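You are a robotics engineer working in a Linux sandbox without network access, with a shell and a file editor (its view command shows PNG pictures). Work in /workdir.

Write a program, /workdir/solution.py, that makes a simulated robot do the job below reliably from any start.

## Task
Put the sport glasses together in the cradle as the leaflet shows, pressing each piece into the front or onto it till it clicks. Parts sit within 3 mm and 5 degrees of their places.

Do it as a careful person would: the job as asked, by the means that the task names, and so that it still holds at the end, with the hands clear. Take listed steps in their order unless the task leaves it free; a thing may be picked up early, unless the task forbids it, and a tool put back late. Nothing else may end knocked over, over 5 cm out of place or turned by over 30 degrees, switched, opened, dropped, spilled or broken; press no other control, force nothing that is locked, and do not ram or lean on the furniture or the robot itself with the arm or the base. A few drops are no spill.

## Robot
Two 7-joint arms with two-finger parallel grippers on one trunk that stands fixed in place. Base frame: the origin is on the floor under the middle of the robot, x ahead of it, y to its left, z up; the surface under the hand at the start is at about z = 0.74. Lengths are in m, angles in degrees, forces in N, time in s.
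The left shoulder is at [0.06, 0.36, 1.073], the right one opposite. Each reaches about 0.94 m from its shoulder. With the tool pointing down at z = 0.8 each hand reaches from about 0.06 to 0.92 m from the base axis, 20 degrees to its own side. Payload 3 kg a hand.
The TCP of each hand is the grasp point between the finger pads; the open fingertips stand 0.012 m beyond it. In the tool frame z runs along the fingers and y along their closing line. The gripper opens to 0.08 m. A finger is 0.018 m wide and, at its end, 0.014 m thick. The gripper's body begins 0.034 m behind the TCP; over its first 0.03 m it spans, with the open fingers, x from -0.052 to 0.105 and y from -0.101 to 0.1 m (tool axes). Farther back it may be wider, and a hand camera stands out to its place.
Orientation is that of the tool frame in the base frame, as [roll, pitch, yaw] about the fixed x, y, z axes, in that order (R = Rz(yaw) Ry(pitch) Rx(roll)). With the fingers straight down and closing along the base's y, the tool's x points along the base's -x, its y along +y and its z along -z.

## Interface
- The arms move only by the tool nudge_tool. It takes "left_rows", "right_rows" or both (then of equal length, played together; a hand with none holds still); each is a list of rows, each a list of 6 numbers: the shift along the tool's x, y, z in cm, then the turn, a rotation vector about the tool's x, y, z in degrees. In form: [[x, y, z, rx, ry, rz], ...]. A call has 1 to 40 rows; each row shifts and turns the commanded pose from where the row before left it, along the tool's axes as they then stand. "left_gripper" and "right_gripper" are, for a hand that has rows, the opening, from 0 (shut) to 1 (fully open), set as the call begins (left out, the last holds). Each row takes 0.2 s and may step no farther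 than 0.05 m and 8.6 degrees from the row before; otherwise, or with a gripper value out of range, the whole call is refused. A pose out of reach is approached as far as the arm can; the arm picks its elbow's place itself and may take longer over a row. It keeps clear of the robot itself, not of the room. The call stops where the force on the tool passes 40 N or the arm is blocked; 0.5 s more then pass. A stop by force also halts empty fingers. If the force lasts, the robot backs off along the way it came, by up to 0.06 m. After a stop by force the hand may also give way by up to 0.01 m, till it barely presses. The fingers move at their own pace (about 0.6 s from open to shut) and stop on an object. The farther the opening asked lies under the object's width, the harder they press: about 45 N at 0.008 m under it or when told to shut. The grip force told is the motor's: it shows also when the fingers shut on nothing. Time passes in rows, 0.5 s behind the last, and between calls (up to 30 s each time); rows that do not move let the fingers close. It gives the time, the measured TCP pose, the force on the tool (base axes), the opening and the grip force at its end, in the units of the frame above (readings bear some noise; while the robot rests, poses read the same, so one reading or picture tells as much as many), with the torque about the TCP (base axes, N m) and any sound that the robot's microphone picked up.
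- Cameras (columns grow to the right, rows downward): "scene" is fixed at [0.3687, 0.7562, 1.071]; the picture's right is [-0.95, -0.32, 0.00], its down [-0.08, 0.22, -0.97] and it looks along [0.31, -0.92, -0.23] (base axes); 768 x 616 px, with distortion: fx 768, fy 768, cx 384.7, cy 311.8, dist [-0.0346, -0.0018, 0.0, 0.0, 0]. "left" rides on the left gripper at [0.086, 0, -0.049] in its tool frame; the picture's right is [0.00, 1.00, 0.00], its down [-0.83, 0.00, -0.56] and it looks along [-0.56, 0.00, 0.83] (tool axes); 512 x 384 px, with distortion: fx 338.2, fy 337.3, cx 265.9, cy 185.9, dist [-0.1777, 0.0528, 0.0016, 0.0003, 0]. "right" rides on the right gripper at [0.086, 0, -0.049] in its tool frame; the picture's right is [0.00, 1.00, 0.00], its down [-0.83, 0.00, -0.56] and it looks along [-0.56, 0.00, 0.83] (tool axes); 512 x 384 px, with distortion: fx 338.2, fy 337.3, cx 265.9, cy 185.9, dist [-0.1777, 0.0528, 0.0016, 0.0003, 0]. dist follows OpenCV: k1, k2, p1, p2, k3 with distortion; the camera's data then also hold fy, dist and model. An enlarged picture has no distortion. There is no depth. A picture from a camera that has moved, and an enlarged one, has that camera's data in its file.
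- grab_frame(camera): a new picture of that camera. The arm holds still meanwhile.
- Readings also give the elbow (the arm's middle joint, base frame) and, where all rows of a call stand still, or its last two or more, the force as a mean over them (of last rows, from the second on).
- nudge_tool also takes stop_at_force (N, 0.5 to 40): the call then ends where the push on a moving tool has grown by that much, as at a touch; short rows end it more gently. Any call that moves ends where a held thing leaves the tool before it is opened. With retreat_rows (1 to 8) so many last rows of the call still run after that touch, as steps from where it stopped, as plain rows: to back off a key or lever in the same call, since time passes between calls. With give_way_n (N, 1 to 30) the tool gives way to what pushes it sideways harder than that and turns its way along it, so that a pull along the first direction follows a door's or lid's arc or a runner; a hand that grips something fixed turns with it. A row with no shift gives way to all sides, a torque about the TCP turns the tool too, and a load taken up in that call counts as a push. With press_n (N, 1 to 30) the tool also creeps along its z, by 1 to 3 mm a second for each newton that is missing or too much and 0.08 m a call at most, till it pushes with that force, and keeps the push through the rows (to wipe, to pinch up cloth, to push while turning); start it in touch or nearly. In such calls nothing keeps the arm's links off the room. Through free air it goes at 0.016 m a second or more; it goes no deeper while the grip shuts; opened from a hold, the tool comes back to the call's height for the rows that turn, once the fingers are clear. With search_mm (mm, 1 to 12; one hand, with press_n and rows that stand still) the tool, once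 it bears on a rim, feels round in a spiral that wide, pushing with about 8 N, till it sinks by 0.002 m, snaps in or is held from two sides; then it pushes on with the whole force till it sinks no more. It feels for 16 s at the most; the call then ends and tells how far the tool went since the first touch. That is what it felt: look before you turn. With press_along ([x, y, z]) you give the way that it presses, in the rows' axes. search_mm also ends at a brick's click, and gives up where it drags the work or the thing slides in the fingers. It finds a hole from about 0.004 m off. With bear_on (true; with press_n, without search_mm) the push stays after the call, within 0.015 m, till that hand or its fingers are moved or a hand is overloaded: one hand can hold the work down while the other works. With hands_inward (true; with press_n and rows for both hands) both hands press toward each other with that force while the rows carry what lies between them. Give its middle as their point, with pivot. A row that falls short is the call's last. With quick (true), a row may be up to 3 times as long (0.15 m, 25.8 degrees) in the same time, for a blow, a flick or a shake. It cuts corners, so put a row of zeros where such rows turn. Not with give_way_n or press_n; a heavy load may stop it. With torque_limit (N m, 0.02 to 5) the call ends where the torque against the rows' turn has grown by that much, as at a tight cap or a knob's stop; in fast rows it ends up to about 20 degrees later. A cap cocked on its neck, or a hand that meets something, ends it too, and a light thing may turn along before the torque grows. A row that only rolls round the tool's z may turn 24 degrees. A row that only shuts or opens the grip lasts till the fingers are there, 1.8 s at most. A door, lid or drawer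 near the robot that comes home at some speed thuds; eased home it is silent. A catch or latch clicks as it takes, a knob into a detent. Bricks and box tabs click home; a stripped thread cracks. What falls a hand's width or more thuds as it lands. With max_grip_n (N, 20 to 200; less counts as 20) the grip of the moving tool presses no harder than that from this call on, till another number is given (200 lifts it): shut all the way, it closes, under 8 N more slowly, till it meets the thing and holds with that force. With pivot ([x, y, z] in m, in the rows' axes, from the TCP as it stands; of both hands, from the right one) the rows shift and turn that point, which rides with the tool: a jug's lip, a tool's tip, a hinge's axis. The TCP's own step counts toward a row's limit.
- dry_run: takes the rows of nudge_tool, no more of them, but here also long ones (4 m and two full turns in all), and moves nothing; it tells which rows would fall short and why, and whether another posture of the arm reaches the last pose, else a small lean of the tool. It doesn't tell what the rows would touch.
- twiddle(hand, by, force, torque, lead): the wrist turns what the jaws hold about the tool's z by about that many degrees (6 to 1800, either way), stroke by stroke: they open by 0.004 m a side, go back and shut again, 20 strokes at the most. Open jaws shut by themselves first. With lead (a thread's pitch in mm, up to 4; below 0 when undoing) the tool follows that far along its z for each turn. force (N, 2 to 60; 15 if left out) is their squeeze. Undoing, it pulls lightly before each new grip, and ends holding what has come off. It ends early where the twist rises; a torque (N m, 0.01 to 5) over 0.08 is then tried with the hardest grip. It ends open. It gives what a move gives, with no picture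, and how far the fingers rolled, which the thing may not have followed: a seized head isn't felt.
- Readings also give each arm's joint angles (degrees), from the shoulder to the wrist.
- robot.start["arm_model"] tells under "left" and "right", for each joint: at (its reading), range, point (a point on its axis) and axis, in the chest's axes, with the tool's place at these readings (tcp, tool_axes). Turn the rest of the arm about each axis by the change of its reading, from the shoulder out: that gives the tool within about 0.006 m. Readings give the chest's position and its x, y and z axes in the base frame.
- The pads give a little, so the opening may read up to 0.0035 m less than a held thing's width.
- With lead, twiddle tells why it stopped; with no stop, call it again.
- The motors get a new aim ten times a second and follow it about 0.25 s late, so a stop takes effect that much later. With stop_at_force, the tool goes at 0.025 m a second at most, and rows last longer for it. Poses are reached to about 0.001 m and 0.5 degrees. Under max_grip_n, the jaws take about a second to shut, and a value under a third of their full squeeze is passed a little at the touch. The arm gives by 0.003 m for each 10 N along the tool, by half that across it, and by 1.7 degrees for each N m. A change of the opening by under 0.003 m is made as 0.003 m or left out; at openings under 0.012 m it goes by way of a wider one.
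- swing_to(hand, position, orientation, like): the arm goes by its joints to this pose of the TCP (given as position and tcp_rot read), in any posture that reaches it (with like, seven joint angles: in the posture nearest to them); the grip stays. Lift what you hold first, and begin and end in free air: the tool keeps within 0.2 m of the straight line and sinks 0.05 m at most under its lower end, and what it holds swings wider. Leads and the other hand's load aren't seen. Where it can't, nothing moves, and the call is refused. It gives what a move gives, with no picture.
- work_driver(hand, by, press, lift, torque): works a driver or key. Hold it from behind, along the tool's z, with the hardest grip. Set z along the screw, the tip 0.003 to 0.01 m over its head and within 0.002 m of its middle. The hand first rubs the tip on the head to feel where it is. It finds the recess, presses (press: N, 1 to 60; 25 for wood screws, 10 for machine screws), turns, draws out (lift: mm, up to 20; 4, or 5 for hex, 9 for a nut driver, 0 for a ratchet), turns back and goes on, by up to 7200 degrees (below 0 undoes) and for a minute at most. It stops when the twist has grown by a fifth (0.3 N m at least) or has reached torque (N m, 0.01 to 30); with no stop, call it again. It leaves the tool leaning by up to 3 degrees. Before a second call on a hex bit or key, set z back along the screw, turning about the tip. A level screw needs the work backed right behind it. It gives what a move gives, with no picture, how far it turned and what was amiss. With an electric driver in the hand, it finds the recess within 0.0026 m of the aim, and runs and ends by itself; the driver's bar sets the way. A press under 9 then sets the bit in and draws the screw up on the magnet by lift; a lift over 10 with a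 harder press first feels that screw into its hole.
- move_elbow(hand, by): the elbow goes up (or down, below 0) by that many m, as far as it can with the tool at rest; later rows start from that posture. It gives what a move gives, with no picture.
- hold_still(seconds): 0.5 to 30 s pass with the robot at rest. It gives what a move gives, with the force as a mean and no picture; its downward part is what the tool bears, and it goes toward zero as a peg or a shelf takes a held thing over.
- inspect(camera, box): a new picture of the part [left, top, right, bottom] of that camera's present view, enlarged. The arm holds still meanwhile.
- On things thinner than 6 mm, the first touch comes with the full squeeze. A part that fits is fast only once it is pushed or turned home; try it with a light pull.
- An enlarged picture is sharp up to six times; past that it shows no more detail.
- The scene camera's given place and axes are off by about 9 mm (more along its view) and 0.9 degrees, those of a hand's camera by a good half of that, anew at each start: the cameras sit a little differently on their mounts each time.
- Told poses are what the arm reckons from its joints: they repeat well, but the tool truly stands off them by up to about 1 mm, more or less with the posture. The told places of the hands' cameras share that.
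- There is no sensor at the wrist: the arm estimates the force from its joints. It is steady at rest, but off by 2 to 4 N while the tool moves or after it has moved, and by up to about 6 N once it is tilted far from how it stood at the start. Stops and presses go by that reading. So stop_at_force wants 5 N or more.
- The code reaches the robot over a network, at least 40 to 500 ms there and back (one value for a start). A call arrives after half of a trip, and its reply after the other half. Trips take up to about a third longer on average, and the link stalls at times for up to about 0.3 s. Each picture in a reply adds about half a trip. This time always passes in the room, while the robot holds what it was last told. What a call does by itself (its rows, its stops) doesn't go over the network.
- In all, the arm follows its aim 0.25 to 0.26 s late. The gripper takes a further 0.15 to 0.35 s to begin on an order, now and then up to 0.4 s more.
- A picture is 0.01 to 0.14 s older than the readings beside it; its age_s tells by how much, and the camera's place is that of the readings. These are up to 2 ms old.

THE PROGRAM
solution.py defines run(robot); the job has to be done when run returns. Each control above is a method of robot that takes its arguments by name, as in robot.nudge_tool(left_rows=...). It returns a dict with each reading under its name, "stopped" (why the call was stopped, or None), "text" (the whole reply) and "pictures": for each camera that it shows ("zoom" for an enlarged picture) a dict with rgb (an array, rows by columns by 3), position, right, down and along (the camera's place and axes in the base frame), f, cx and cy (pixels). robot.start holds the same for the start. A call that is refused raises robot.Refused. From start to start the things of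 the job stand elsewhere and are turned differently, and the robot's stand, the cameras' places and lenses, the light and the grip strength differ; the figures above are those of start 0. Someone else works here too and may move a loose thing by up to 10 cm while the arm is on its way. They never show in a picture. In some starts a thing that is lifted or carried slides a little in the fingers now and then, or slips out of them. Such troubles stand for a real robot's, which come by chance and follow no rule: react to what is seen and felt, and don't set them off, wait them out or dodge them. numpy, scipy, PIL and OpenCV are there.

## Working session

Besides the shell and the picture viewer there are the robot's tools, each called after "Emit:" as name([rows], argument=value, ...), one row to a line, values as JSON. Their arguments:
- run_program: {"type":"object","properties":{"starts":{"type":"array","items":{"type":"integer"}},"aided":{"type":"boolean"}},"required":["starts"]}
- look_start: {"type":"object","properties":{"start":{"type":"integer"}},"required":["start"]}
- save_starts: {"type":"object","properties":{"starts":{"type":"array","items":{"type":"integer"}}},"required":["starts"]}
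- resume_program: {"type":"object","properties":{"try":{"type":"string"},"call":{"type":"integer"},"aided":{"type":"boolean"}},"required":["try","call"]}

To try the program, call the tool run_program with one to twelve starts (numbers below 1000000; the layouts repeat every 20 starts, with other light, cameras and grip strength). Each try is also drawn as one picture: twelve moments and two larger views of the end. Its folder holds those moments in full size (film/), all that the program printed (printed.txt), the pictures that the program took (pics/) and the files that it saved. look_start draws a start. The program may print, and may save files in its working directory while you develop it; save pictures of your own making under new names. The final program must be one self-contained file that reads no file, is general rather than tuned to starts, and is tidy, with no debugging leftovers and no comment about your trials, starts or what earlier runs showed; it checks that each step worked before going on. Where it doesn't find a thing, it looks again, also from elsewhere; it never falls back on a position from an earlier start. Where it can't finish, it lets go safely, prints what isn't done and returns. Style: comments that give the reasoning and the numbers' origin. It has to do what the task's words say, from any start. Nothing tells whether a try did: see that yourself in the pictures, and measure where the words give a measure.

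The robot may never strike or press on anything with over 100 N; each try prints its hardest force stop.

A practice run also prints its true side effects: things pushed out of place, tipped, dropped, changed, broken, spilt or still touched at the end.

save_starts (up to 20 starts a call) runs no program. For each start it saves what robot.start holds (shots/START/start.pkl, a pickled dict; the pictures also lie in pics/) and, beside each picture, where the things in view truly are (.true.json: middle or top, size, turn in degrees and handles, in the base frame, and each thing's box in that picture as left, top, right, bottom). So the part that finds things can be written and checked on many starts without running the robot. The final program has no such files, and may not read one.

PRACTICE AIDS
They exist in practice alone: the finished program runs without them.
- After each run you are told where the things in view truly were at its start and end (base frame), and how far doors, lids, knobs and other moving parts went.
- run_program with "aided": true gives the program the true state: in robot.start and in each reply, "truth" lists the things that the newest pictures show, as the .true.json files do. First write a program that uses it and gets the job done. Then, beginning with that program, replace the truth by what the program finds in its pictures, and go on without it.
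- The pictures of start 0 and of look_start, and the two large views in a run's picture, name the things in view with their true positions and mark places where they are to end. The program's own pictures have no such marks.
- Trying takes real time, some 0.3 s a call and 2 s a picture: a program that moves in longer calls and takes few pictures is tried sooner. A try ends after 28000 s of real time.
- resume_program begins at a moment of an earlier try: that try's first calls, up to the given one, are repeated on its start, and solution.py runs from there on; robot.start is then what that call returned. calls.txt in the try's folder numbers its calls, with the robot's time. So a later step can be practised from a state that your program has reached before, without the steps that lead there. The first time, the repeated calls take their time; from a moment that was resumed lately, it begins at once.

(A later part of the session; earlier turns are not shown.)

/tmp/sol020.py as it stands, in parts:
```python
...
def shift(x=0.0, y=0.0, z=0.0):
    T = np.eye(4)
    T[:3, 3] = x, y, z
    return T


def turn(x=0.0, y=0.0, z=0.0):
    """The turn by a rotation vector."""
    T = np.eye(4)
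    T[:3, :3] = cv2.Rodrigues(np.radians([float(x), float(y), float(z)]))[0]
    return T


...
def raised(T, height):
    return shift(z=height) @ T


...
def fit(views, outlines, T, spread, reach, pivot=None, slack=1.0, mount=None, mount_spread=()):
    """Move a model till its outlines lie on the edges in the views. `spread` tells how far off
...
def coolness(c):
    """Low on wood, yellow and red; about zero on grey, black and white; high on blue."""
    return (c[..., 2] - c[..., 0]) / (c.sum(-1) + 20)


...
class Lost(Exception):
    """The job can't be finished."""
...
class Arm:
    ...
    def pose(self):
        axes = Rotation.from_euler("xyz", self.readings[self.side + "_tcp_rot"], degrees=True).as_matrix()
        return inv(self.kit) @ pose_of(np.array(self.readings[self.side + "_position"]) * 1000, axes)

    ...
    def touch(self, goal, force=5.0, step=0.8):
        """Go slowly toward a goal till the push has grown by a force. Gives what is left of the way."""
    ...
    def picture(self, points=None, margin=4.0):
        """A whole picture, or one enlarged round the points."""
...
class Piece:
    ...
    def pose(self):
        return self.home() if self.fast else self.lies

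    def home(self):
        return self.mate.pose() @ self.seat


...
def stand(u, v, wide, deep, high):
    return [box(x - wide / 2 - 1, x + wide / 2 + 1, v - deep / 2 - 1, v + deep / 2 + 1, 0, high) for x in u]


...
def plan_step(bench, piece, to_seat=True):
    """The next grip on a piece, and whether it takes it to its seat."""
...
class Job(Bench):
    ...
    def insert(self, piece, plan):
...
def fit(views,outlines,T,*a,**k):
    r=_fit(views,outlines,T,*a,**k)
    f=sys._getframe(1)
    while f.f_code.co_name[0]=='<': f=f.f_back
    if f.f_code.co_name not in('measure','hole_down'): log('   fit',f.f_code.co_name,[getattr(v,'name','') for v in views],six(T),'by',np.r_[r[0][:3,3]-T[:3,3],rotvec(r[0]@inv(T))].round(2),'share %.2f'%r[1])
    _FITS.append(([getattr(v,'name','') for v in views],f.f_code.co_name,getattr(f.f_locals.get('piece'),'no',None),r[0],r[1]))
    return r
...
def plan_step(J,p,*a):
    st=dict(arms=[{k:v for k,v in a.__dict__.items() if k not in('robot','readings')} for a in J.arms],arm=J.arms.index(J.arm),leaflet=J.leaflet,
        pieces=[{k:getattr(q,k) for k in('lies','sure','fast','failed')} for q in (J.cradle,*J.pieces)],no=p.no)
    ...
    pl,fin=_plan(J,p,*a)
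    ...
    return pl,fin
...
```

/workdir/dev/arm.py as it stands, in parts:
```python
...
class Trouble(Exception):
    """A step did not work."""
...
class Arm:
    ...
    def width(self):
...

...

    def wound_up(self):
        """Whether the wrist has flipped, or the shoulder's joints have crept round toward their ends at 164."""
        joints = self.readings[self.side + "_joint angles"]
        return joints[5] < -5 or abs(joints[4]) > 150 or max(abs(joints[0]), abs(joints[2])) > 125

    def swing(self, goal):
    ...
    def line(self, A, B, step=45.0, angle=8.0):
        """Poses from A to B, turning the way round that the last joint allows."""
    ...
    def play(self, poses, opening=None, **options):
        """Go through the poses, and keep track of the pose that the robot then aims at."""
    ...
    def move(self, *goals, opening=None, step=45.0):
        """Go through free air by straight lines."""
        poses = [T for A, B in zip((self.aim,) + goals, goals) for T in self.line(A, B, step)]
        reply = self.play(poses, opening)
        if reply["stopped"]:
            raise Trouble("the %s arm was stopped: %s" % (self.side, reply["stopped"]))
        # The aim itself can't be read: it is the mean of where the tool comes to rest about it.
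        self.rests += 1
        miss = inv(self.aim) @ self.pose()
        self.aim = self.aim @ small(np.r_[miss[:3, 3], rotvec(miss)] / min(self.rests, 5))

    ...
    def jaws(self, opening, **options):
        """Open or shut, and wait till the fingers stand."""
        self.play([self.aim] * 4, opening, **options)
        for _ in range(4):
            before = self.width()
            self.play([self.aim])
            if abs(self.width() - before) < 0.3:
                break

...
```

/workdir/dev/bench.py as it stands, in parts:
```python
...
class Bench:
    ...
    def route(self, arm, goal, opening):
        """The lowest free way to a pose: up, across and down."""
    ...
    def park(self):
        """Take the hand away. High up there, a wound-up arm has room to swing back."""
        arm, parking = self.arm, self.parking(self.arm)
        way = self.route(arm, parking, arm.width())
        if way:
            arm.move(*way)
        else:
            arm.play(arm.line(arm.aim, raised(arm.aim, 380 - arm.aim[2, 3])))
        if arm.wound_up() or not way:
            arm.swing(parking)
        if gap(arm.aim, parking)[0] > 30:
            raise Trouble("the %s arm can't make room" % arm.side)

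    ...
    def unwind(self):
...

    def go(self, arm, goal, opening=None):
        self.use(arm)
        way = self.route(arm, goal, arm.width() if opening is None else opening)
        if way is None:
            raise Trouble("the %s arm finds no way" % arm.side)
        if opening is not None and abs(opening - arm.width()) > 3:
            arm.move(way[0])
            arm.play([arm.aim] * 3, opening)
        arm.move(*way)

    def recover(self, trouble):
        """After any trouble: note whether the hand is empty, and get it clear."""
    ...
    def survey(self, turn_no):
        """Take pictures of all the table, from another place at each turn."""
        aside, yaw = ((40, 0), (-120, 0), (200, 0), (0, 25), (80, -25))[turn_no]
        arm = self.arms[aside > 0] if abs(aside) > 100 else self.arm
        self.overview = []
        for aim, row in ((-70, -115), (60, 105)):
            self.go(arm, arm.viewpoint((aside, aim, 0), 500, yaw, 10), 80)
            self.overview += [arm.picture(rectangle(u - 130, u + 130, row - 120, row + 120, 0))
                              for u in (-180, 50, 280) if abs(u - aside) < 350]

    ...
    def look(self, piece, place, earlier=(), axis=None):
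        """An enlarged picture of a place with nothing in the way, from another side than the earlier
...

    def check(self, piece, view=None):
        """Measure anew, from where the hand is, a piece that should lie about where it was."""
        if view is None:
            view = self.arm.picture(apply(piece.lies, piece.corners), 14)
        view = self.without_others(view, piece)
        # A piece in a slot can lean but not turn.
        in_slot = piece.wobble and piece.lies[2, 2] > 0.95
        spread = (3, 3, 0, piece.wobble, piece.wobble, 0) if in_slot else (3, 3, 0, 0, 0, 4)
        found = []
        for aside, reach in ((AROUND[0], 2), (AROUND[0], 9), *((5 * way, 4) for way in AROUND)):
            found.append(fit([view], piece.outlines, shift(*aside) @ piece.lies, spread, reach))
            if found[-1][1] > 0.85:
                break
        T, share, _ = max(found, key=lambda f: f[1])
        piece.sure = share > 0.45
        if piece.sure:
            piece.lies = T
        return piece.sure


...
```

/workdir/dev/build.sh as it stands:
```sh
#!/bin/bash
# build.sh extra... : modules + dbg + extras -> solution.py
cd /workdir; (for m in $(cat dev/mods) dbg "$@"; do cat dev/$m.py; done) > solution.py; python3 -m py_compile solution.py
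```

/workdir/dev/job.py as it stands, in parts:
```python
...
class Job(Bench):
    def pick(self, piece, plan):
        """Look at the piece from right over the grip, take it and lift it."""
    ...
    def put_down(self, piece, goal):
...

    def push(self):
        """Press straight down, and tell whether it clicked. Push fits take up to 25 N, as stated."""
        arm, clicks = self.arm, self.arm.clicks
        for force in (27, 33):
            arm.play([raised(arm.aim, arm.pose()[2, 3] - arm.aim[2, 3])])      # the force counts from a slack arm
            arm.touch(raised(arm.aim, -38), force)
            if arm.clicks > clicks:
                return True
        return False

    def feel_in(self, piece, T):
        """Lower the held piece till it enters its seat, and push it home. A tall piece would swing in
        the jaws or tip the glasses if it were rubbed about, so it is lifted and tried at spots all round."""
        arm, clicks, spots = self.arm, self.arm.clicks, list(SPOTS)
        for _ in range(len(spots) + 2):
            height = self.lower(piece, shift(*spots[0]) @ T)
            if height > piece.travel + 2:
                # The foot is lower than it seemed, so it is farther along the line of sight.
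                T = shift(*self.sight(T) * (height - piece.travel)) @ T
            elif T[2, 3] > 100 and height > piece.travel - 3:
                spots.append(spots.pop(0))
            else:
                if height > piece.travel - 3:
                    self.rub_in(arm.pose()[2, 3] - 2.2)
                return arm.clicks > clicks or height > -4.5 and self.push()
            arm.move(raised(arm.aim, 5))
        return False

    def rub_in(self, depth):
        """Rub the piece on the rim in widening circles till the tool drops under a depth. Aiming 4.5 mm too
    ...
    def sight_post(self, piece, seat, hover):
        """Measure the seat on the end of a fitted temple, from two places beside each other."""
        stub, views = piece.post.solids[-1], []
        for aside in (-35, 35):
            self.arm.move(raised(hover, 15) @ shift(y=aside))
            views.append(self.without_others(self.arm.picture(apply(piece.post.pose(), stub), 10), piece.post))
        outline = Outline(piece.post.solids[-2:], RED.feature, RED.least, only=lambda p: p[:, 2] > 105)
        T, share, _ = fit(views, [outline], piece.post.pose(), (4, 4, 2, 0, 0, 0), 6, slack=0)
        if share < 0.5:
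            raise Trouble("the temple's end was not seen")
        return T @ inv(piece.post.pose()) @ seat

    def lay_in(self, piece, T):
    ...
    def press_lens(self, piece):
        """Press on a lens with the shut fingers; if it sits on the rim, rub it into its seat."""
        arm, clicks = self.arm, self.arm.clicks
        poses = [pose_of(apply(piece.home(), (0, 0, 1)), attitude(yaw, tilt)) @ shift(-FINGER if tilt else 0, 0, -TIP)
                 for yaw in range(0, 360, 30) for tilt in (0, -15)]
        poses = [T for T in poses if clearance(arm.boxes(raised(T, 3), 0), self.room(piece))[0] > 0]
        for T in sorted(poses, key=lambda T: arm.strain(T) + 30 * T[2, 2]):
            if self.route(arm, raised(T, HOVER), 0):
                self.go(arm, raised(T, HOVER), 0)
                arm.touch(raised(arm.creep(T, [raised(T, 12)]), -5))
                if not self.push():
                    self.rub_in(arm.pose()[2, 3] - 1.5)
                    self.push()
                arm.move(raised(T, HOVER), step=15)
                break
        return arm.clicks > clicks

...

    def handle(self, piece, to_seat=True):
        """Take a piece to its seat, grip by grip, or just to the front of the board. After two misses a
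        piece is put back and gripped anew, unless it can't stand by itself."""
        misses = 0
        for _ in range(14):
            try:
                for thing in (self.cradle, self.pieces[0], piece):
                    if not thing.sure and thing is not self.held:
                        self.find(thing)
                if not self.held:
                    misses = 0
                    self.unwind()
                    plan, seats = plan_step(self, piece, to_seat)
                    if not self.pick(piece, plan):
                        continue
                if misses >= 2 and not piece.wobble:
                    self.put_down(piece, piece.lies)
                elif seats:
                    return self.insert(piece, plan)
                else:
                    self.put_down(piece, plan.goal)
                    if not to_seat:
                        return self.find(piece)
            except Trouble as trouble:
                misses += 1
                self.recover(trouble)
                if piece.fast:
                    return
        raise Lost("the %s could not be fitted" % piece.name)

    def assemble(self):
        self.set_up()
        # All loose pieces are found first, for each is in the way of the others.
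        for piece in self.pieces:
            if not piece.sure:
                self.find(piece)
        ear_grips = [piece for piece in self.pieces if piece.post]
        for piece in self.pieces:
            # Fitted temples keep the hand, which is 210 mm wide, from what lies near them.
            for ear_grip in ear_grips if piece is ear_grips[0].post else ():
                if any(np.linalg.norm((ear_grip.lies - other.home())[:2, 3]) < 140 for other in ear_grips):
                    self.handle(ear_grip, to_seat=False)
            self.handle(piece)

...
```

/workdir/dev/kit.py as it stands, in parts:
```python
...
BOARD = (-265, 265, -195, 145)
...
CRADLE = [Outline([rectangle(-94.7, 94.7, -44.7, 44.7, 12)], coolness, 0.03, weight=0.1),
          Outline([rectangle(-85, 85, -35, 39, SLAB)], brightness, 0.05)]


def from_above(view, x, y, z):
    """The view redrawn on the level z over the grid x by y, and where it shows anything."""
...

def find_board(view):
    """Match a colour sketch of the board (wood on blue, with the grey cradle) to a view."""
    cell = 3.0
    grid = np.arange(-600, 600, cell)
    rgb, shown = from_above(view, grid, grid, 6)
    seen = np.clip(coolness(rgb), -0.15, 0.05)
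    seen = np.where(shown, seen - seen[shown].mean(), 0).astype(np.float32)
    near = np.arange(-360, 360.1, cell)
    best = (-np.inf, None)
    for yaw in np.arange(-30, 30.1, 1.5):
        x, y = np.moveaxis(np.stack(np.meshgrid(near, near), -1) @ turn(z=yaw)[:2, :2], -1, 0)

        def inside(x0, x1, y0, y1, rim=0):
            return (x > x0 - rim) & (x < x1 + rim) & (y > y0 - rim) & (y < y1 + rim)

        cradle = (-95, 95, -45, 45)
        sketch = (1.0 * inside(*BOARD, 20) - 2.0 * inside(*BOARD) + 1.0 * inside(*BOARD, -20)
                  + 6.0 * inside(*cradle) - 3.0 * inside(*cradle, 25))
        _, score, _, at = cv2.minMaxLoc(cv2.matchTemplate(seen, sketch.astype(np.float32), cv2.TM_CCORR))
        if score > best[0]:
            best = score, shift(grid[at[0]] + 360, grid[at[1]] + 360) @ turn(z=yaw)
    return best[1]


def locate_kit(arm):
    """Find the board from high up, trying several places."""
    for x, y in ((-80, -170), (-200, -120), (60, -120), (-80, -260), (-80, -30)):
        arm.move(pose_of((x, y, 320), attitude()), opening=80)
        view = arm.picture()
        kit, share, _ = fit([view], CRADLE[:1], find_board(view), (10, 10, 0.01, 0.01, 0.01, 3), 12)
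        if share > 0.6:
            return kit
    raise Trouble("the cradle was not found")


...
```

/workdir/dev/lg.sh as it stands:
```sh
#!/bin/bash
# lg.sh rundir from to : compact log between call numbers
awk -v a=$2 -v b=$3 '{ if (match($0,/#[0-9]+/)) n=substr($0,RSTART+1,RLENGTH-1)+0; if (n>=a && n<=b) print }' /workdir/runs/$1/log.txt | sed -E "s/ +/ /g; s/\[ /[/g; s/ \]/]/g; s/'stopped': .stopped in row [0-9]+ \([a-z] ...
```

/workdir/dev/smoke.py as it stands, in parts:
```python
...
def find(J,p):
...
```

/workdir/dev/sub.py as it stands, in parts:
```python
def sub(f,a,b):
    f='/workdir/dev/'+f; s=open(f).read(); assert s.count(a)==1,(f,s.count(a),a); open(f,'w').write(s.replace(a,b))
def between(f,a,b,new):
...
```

```bash
cd /workdir; dev/lg.sh 020_start4 383 422 170 | grep -v "fit check"; grep -n "40 N\|passe" runs/020_start4/log.txt | cut -c1-330
```

```text
 #383 r move 1 to [-7.08 0.55 78.85 88.99 9.91 0.14] err [0 0.4 -0.2] F [1.1 -0.2 0.8] w 20.7 0.1 
< insert None [-10.11 1.74 24.06 -0.08 0.61 -1.03] 
< handle None [-10.11 1.74 24.06 -0.08 0.61 -1.03] 
> handle nose pad #383
PLAN #383 nose pad r [91 158 4 8 0 0.] -> [-80 -155 13 90 0 0.] G [9 0.5 0.] w 11.0 23.0 False dry 2 4.4s
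> pick nose pad #385
 #387 r move 13 to [90.96 157.86 48.6 7.54 0 0.] err [1 -0.3 -0.1] F [1.6 0.9 -0.6] w 20.7 0.0 
> check nose pad #387
 pic p0388 right check
< check True [92.27 156.09 -5.4 6.15 -89.85 6.15] TRUE-est [0 1.3 0.7] tilt 90 yaw 8
 #389 r move 4 to [92.2 156.59 27.6 7.84 0 0.] err [0.2 -0.3 0.3] F [0.6 -0.8 0.3] w 20.7 0.1 
 #390 r move 4 to [92.05 156.85 15.35 8.18 -0.2 0.13] err [0.4 0.2 0.1] F [0.9 0.1 0.2] w 20.7 0.1 
 #391 r move 4 to [91.79 156.47 7.53 8.12 -0.14 0.17] err [0.4 0.8 5.1] F [2.5 -1.5 10.4] w 20.4 0.1 
 #392 r touch 18 to [91.9 156.01 -5.49 8.11 -0.1 0.12] err [0.2 1.1 18.] F [0.8 0.4 1.1] w 20.7 0.1 f5.0 {STOP}
<! pick Trouble('the fingers met something over the nose pad')
> recover #392
 #393 r recover 3 to [91.87 156.8 12.55 8.11 -0.1 0.12] err [0.6 -0.7 0.2] F [1.3 0.8 1.3] w 20.4 0.0 
 #394 r recover 4 to [91.87 156.8 47.55 8.11 -0.1 0.12] err [0.4 -0.5 -0.5] F [1 0.5 -1.1] w 20.7 0.0 
< recover None 
> measure nose pad #394
 #397 r move 14 to [90.79 157.01 79.11 90 0 0.] err [-0.1 -0.7 -0.7] F [1.2 0.7 -1.3] w 20.7 0.0 
 pic p0398 right look
 #401 r move 14 to [93.18 157.58 79.11 0 0 0.] err [0.5 0.4 0.8] F [1.3 1 -0.3] w 20.7 0.2 
 pic p0402 right look
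 #405 r move 29 to [92.22 154.36 79.11 -150 0 0.] err [-0.7 0.8 -0.1] F [1.5 0.9 0.6] w 20.7 0.1 
 pic p0406 right look
< measure True [91.03 157.54 -7.8 6.13 -89.85 6.13] TRUE-est [1.3 -0.2 3.1] tilt 90 yaw 8
 dry #407 {'stopped': None, 'left hand would fall short': 'row 2, 3, 4, 5, 6 (row 2: the arm would meet the other arm; short by 0.104 m and 12.0 degrees; another posture 
PLAN #406 nose pad r [91 158 4 -172 5 0.] -> [0 -155 13 45 5 0.] G [9.6 0.7 0.] w 11.0 23.0 False dry 2 8.5s
> pick nose pad #408
 #410 r move 6 to [90.94 158.2 49.19 -172.2 5 0.] err [0.1 0.3 0.2] F [1.3 -0.2 -0.2] w 20.7 0.1 
> check nose pad #410
 pic p0411 right check
< check True [91.49 157.99 -5.4 5.99 -89.86 5.99] TRUE-est [0.8 -0.6 0.7] tilt 90 yaw 8
 #412 r move 4 to [91.4 158.65 28.19 -172.38 5 0.] err [-0.1 -0.7 -0.7] F [1.4 0.5 -0.9] w 20.7 0.1 
 #413 r move 3 to [91.52 159.19 16.72 -172.27 4.97 -0.06] err [-0.1 0.2 -0.3] F [1.4 0.2 -0.7] w 20.7 0.1 
 #414 r move 3 to [91.49 158.48 8.41 -172.32 4.98 -0.03] err [0.3 -0.1 -0.2] F [1 0.3 0.4] w 20.7 0.0 
 #415 r touch 12 to [91.2 158.68 -0.67 -172.36 4.99 -0.01] err [0.7 -0.2 5.] F [0.5 1 0.3] w 20.7 0.0 f5.0 {STOP}
 #416 r move 1 to [91.39 158.56 4.76 -172.36 4.99 -0.01] err [0.5 -0.1 -0.4] F [0.6 0.9 0.5] w 20.4 0.1 
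 #417 r jaws 4 to [91.86 158.44 4.34 -172.21 4.84 -0.03] err [0 0.1 0.1] F [0.6 0.8 0.1] w 10.0 31.1 {'max_grip_n': 200} 
 #418 r jaws 1 to [91.86 158.44 4.34 -172.21 4.84 -0.03] err [0 0 0.1] F [0.6 0.7 0.1] w 10.0 31.0 
 #419 r touch 11 to [91.86 158.44 24.34 -172.21 4.84 -0.03] err [-0.1 0.5 0.1] F [0.8 -0.5 -0.3] w 10.0 31.0 f10.0 
 #420 r move 2 to [91.86 158.44 49.34 -172.21 4.84 -0.03] err [-0.1 0.6 1.] F [0.7 1.3 -0.3] w 10.0 30.7 
< pick True [91.49 157.99 -5.4 5.99 -89.86 5.99] 
> put_down nose pad #420
 #422 r move 24 to [0.28 -155.28 58.15 45 5 0.] err [0.3 1.3 -0.6] F [1.2 0.7 -0.6] w 10.0 31.1 
1611:   #1127 t=1761 l jaws 4 to [   7.74 -161.53   17.83  -48.24   24.7    -0.15] err [ 0.2 -0.2 -0.1] F [-0.6 -0.   0.8] w 8.1 31.0 {'max_grip_n': 200} {'stopped': 'stopped in row 1 (left hand): the force on the tool passed its limit at 40 N (the readings are from after the '}
```

```bash
cd /workdir; dev/lg.sh 020_start4 1116 1130 170 | grep -v "fit check"; sed -n 1611p runs/020_start4/log.txt | cut -c150-600; cat runs/020_start4/printed.txt | tail -5
```

```text
PLAN #1116 ear grip l [8 -161 18 -48 25 0.] -> [-65 18 142 -1 25 0.] G [0 1.3 2.7] w 8.4 20.4 True dry 1 2.2s
> pick ear grip #1117
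 #1119 l move 2 to [22.38 -189.19 170 30.04 -18.04 0.01] err [0.3 0.1 -0.2] F [-0.7 0.3 -0.9] w 15.2 0.1 
 #1120 l go 3 to [22.45 -189.17 169.96 30.04 -18.02 0.06] err [0.1 -0.1 -0.2] F [-0.9 -0.3 -0.3] w 20.0 0.2 
 #1121 l move 17 to [7.51 -161.37 62.62 -48.32 25 0.] err [0.1 -0.5 -0.1] F [-1 -0.9 1.6] w 20.0 0.1 
> check ear grip #1121
 pic p1122 left check
< check True [6.8 -162.9 14.9 0 0 -48.26] TRUE-est [0.8 0.1 -0.3] tilt 0 yaw 133
 #1123 l move 3 to [7.75 -162.06 41.62 -48.26 25 0.] err [0 0 -0.1] F [-0.7 -0.2 1.2] w 20.0 0.1 
 #1124 l move 3 to [7.79 -162.01 29.73 -48.2 24.74 -0.11] err [-0.1 -0.3 0.1] F [-0.1 -0.7 0.7] w 20.0 0.1 
 #1125 l move 4 to [7.81 -161.83 21.61 -48.22 24.72 -0.13] err [0 -0.7 -0.2] F [-0.6 -0.3 1.7] w 20.0 0.0 
 #1126 l touch 5 to [7.74 -161.53 17.83 -48.24 24.7 -0.15] err [0.2 -0.2 0.] F [-0.6 0.2 0.7] w 20.0 0.1 f5.0 
 #1127 l jaws 4 to [7.74 -161.53 17.83 -48.24 24.7 -0.15] err [0.2 -0.2 -0.1] F [-0.6 0 0.8] w 8.1 31.0 {'max_grip_n': 200} {'stopped': 'stopped in row 1 (left hand): the
 #1128 l jaws 1 to [7.96 -161.76 17.78 -48.32 24.62 -0.22] err [0 0 0.2] F [-0.2 0.1 1.9] w 8.5 0.9 
 #1129 l jaws 1 to [7.96 -161.76 17.78 -48.32 24.62 -0.22] err [0 0 0.1] F [-0.4 0.2 1.3] w 8.5 0.9 
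 #1130 l touch 11 to [7.96 -161.76 37.78 -48.32 24.62 -0.22] err [0 0.7 0.8] F [-0.4 0.4 -0.7] w 8.5 0.5 f10.0 
{'stopped': 'stopped in row 1 (left hand): the force on the tool passed its limit at 40 N (the readings are from after the '}
Trying again: the temple's end was not seen
Trying again: the temple's end was not seen
Trying again: the temple's end was not seen
Giving up: the ear grip could not be fitted. Not fitted: ear grip, ear grip.
calls 1217 real 1994 llnnbbsstt--
```

```bash
cd /workdir/dev; cat sub.py; cp -r /workdir/dev /tmp/dev020 2>/dev/null; cat > /tmp/ed.py <<'E'
import sys; sys.path.insert(0,'/workdir/dev')
from sub import *
sub('arm.py','''        """Go through free air by straight lines."""
        poses = [T for A, B in zip((self.aim,) + goals, goals) for T in self.line(A, B, step)]
        reply = self.play(poses, opening)
''','''        """Go through free air by straight lines. Two still rows let the tool settle before it is read."""
        poses = [T for A, B in zip((self.aim,) + goals, goals) for T in self.line(A, B, step)]
        reply = self.play(poses + poses[-1:] * 2, opening)
''')
sub('arm.py','''        """Open or shut, and wait till the fingers stand."""
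        self.play([self.aim] * 4, opening, **options)
''','''        """Open or shut, and wait till the fingers stand. A stop by force halts them, so it needs a new order."""
        if self.play([self.aim] * 4, opening, **options)["stopped"]:
            self.play([self.aim] * 4, opening, **options)
''')
sub('arm.py','''    def wound_up(self):
        """Whether the wrist has flipped, or the shoulder's joints have crept round toward their ends at 164."""
        joints = self.readings[self.side + "_joint angles"]
        return joints[5] < -5 or abs(joints[4]) > 150 or max(abs(joints[0]), abs(joints[2])) > 125
''','''    def wound_up(self, limit=125):
        """Whether the wrist has flipped, or the shoulder's joints have crept round toward their ends at 164."""
        joints = self.readings[self.side + "_joint angles"]
        return joints[5] < -5 or abs(joints[4]) > 150 or max(abs(joints[0]), abs(joints[2])) > limit
''')
sub('bench.py','''        if arm.wound_up() or not way:
''','''        if arm.wound_up(45) or not way:
''')
sub('bench.py','''        way = self.route(arm, goal, arm.width() if opening is None else opening)
        if way is None:
            raise Trouble("the %s arm finds no way" % arm.side)
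''','''        width = arm.width() if opening is None else opening
        way = self.route(arm, goal, width)
        if way is None:
            self.park()
            way = self.route(arm, goal, width)
        if way is None:
            raise Trouble("the %s arm finds no way" % arm.side)
''')
sub('bench.py','''        arm = self.arms[aside > 0] if abs(aside) > 100 else self.arm
''','''        arm = self.arms[aside > 0] if abs(aside) > 100 and not self.held else self.arm
''')
sub('bench.py','''500, yaw, 10), 80)''','''500, yaw, 10), None if self.held else 80)''')
between('kit.py','def find_board(view):','def locate_kit','''def spot_cradle(view, sketch):
    """Match a colour sketch to a view. It is a sum of rectangles, each with a rim and a coolness."""
    cell = 3.0
    grid = np.arange(-600, 600, cell)
    rgb, shown = from_above(view, grid, grid, 6)
    seen = np.clip(coolness(rgb), -0.15, 0.05)
    seen = np.where(shown, seen - seen[shown].mean(), 0).astype(np.float32)
    near = np.arange(-360, 360.1, cell)
    best = (-np.inf, None)
    for yaw in np.arange(-30, 30.1, 1.5):
        x, y = np.moveaxis(np.stack(np.meshgrid(near, near), -1) @ turn(z=yaw)[:2, :2], -1, 0)
        drawn = sum(cool * ((x > x0 - rim) & (x < x1 + rim) & (y > y0 - rim) & (y < y1 + rim))
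                    for (x0, x1, y0, y1), rim, cool in sketch)
        _, score, _, at = cv2.minMaxLoc(cv2.matchTemplate(seen, drawn.astype(np.float32), cv2.TM_CCORR))
        if score > best[0]:
            best = score, shift(grid[at[0]] + 360, grid[at[1]] + 360) @ turn(z=yaw)
    return fit([view], CRADLE[:1], best[1], (10, 10, 0.01, 0.01, 0.01, 3), 12)[:2]


''')
E
python3 /tmp/ed.py; grep -n "def locate_kit" -B4 -A12 kit.py
```

```text
def sub(f,a,b):
    f='/workdir/dev/'+f; s=open(f).read(); assert s.count(a)==1,(f,s.count(a),a); open(f,'w').write(s.replace(a,b))
def between(f,a,b,new):
    f='/workdir/dev/'+f; s=open(f).read(); i=s.index(a); j=s.index(b,i+1) if b else len(s); open(f,'w').write(s[:i]+new+s[j:])
33-            best = score, shift(grid[at[0]] + 360, grid[at[1]] + 360) @ turn(z=yaw)
34-    return fit([view], CRADLE[:1], best[1], (10, 10, 0.01, 0.01, 0.01, 3), 12)[:2]
35-
36-
37:def locate_kit(arm):
38-    """Find the board from high up, trying several places."""
39-    for x, y in ((-80, -170), (-200, -120), (60, -120), (-80, -260), (-80, -30)):
40-        arm.move(pose_of((x, y, 320), attitude()), opening=80)
41-        view = arm.picture()
42-        kit, share, _ = fit([view], CRADLE[:1], find_board(view), (10, 10, 0.01, 0.01, 0.01, 3), 12)
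43-        if share > 0.6:
44-            return kit
45-    raise Trouble("the cradle was not found")
46-
47-
48-def calibrate(arm):
49-    """Look at the cradle from several sides: only the true mount of the camera makes the views agree.
```

```bash
cd /workdir/dev; cat > /tmp/ed.py <<'E'
import sys; sys.path.insert(0,'/workdir/dev')
from sub import *
sub('kit.py','''        view = arm.picture()
        kit, share, _ = fit([view], CRADLE[:1], find_board(view), (10, 10, 0.01, 0.01, 0.01, 3), 12)
''','''        kit, share = spot_cradle(arm.picture(), GREY_ON_WOOD + WOOD_ON_BLUE)
''')
sub('kit.py','''brightness, 0.05)]
''','''brightness, 0.05)]
GREY_ON_WOOD = [((-95, 95, -45, 45), 0, 6), ((-95, 95, -45, 45), 25, -3)]
WOOD_ON_BLUE = [(BOARD, 20, 1), (BOARD, 0, -2), (BOARD, -20, 1)]
''')
sub('bench.py','''    def check(self, piece, view=None):
''','''    def find_cradle(self, *contents):
        """The cradle is loose: find it anew, and what lies in it."""
        for turn_no in range(5):
            self.survey(turn_no)
            self.cradle.lies = spot_cradle(self.arm.picture(), GREY_ON_WOOD)[0]
            view = self.look(self.cradle, self.cradle.lies[:3, 3])
            if self.check(self.cradle, view):
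                for piece in contents:
                    piece.lies = piece.home()
                if all(self.check(piece, view) for piece in contents):
                    return
        raise Lost("the %s was not found" % ("front" if self.cradle.sure else "cradle"))

    def check(self, piece, view=None):
''')
between('job.py','    def push(self):','    def feel_in','''    def push(self, T):
        """Press straight down toward a pose, and tell whether it clicked. Push fits take up to 25 N, as
        stated; the arm gives by 1 mm for 2 N. A tool that gets well beyond the pose has missed the seat."""
        arm, clicks, floor = self.arm, self.arm.clicks, T[2, 3] - 4.5
        for force in (16, 27, 33):
            if arm.clicks > clicks or arm.pose()[2, 3] < floor:
                break
            arm.play([raised(arm.aim, arm.pose()[2, 3] - arm.aim[2, 3])])      # the force counts from a slack arm
            arm.touch(raised(arm.aim, floor - force / 2 - arm.aim[2, 3]), force)
        return arm.clicks > clicks

''')
sub('job.py','''or height > -4.5 and self.push()''','''or self.push(T)''')
sub('job.py','''                if not self.push():
                    self.rub_in(arm.pose()[2, 3] - 1.5)
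                    self.push()
''','''                if not self.push(T):
                    self.rub_in(arm.pose()[2, 3] - 1.5)
                    self.push(T)
''')
sub('job.py','''(-35, 35):''','''(-45, 45):''')
sub('job.py','''        if share < 0.5:
            raise Trouble("the temple's end was not seen")
''','''        if share < 0.5:
            piece.mate.sure = False
            raise Trouble("the temple's end was not seen")
''')
between('job.py','    def handle(self','    def assemble','''    def handle(self, piece, to_seat=True):
        """Take a piece to its seat, grip by grip, or just to the front of the board. After a miss a
        piece is put back and gripped anew, unless it can't stand by itself."""
        front, regrip = self.pieces[0], False
        in_cradle = [front] * (piece is not front)
        for _ in range(14):
            try:
                if not self.cradle.sure or in_cradle and not front.sure:
                    self.find_cradle(*in_cradle)
                if not self.held:
                    if not piece.sure:
                        self.find(piece)
                    self.unwind()
                    (plan, seats), regrip = plan_step(self, piece, to_seat), False
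                    if not self.pick(piece, plan):
                        continue
                if regrip:
                    self.put_down(piece, piece.lies)
                elif seats:
                    return self.insert(piece, plan)
                else:
                    self.put_down(piece, plan.goal)
                    if not to_seat:
                        return self.find(piece)
            except Trouble as trouble:
                regrip = piece.mate.sure and not piece.wobble
                self.recover(trouble)
                if piece.fast:
                    return
        raise Lost("the %s could not be fitted" % piece.name)

''')
E
python3 /tmp/ed.py; cat smoke.py; ./build.sh; OMP_NUM_THREADS=1 python3 smoke.py 2 | tail -5
```

```text
# runs solution.py's control flow against a kinematic mock with stubbed perception
import sys,os,pickle,numpy as np
sys.path.insert(0,'/workdir/dev'); import simplan
os.makedirs('/tmp/smoke',exist_ok=True); os.chdir('/tmp/smoke')
G={}; exec(compile(open('/workdir/solution.py').read(),'solution.py','exec'),G); globals().update({k:v for k,v in G.items() if k[0]!='_'})
S=int(sys.argv[1]); REF=simplan.make(S); K=simplan.kitpose(S); rng=np.random.default_rng(S)
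class Mock:
    Refused=KeyError
    def __init__(s):
        s.start=pickle.load(open(f'/workdir/shots/{S}/start.pkl','rb')); s.r={k:v for k,v in s.start.items() if k not in('pictures','arm_model')}
    def dry_run(s,**k): return {}
    def grab_frame(s,camera): return dict(s.r,pictures={camera:s.start['pictures'][camera]})
    def inspect(s,camera,box): return dict(s.r,pictures={'zoom':s.start['pictures'][camera]})
    def nudge_tool(s,**k):
        import json; json.dumps(k)
        for a in('left','right'):
            if a+'_rows' in k:
                T=pose_of(np.array(s.r[a+'_position'])*1000,Rotation.from_euler('xyz',s.r[a+'_tcp_rot'],degrees=True).as_matrix())
                for r in k[a+'_rows'][:-6 if k.get('stop_at_force',10)!=10 and len(k[a+'_rows'])>9 else None]:
                    assert np.linalg.norm(r[:3])<5 and np.linalg.norm(r[3:])<8.6,r
                    T=T@small(np.r_[np.array(r[:3])*10,r[3:]])
                s.r[a+'_position']=T[:3,3]/1000; s.r[a+'_tcp_rot']=Rotation.from_matrix(T[:3,:3]).as_euler('xyz',degrees=True)
                if a+'_gripper' in k:
                    f=sys._getframe()
                    while f and f.f_code.co_name!='pick': f=f.f_back
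                    s.r[a+'_width']=k[a+'_gripper']*.08 or ((f.f_locals['plan'].width or 10)/1000 if f else 0)
        return dict(s.r,stopped='x' if k.get('stop_at_force',10)!=10 else None,heard='snap' if k.get('stop_at_force',0)>11 and rng.random()<.9 else None)
G['_fit' if '_fit' in G else 'fit']=lambda v,o,T,*a,**k:(T,1.0 if rng.random()<.97 else 0,k.get('mount'))
G['locate_kit']=lambda arm:inv(arm.kit)@K; G['calibrate']=lambda arm:None
def find(J,p):
    if p.lies is None: p.lies=REF.pieces[J.pieces.index(p)].lies
    J.sightings(p); J.look(p,p.lies[:3,3]); p.sure=True
    if abs(p.lies[1,3]+140)<25 and abs(p.lies[0,3])<220: p.lies=resting(p,apply(p.lies,p.middle)[:2],levelled(p.lies))
Job.find=find
G['run'](Mock())
calls 682 real 34 llnnbbssttee
```

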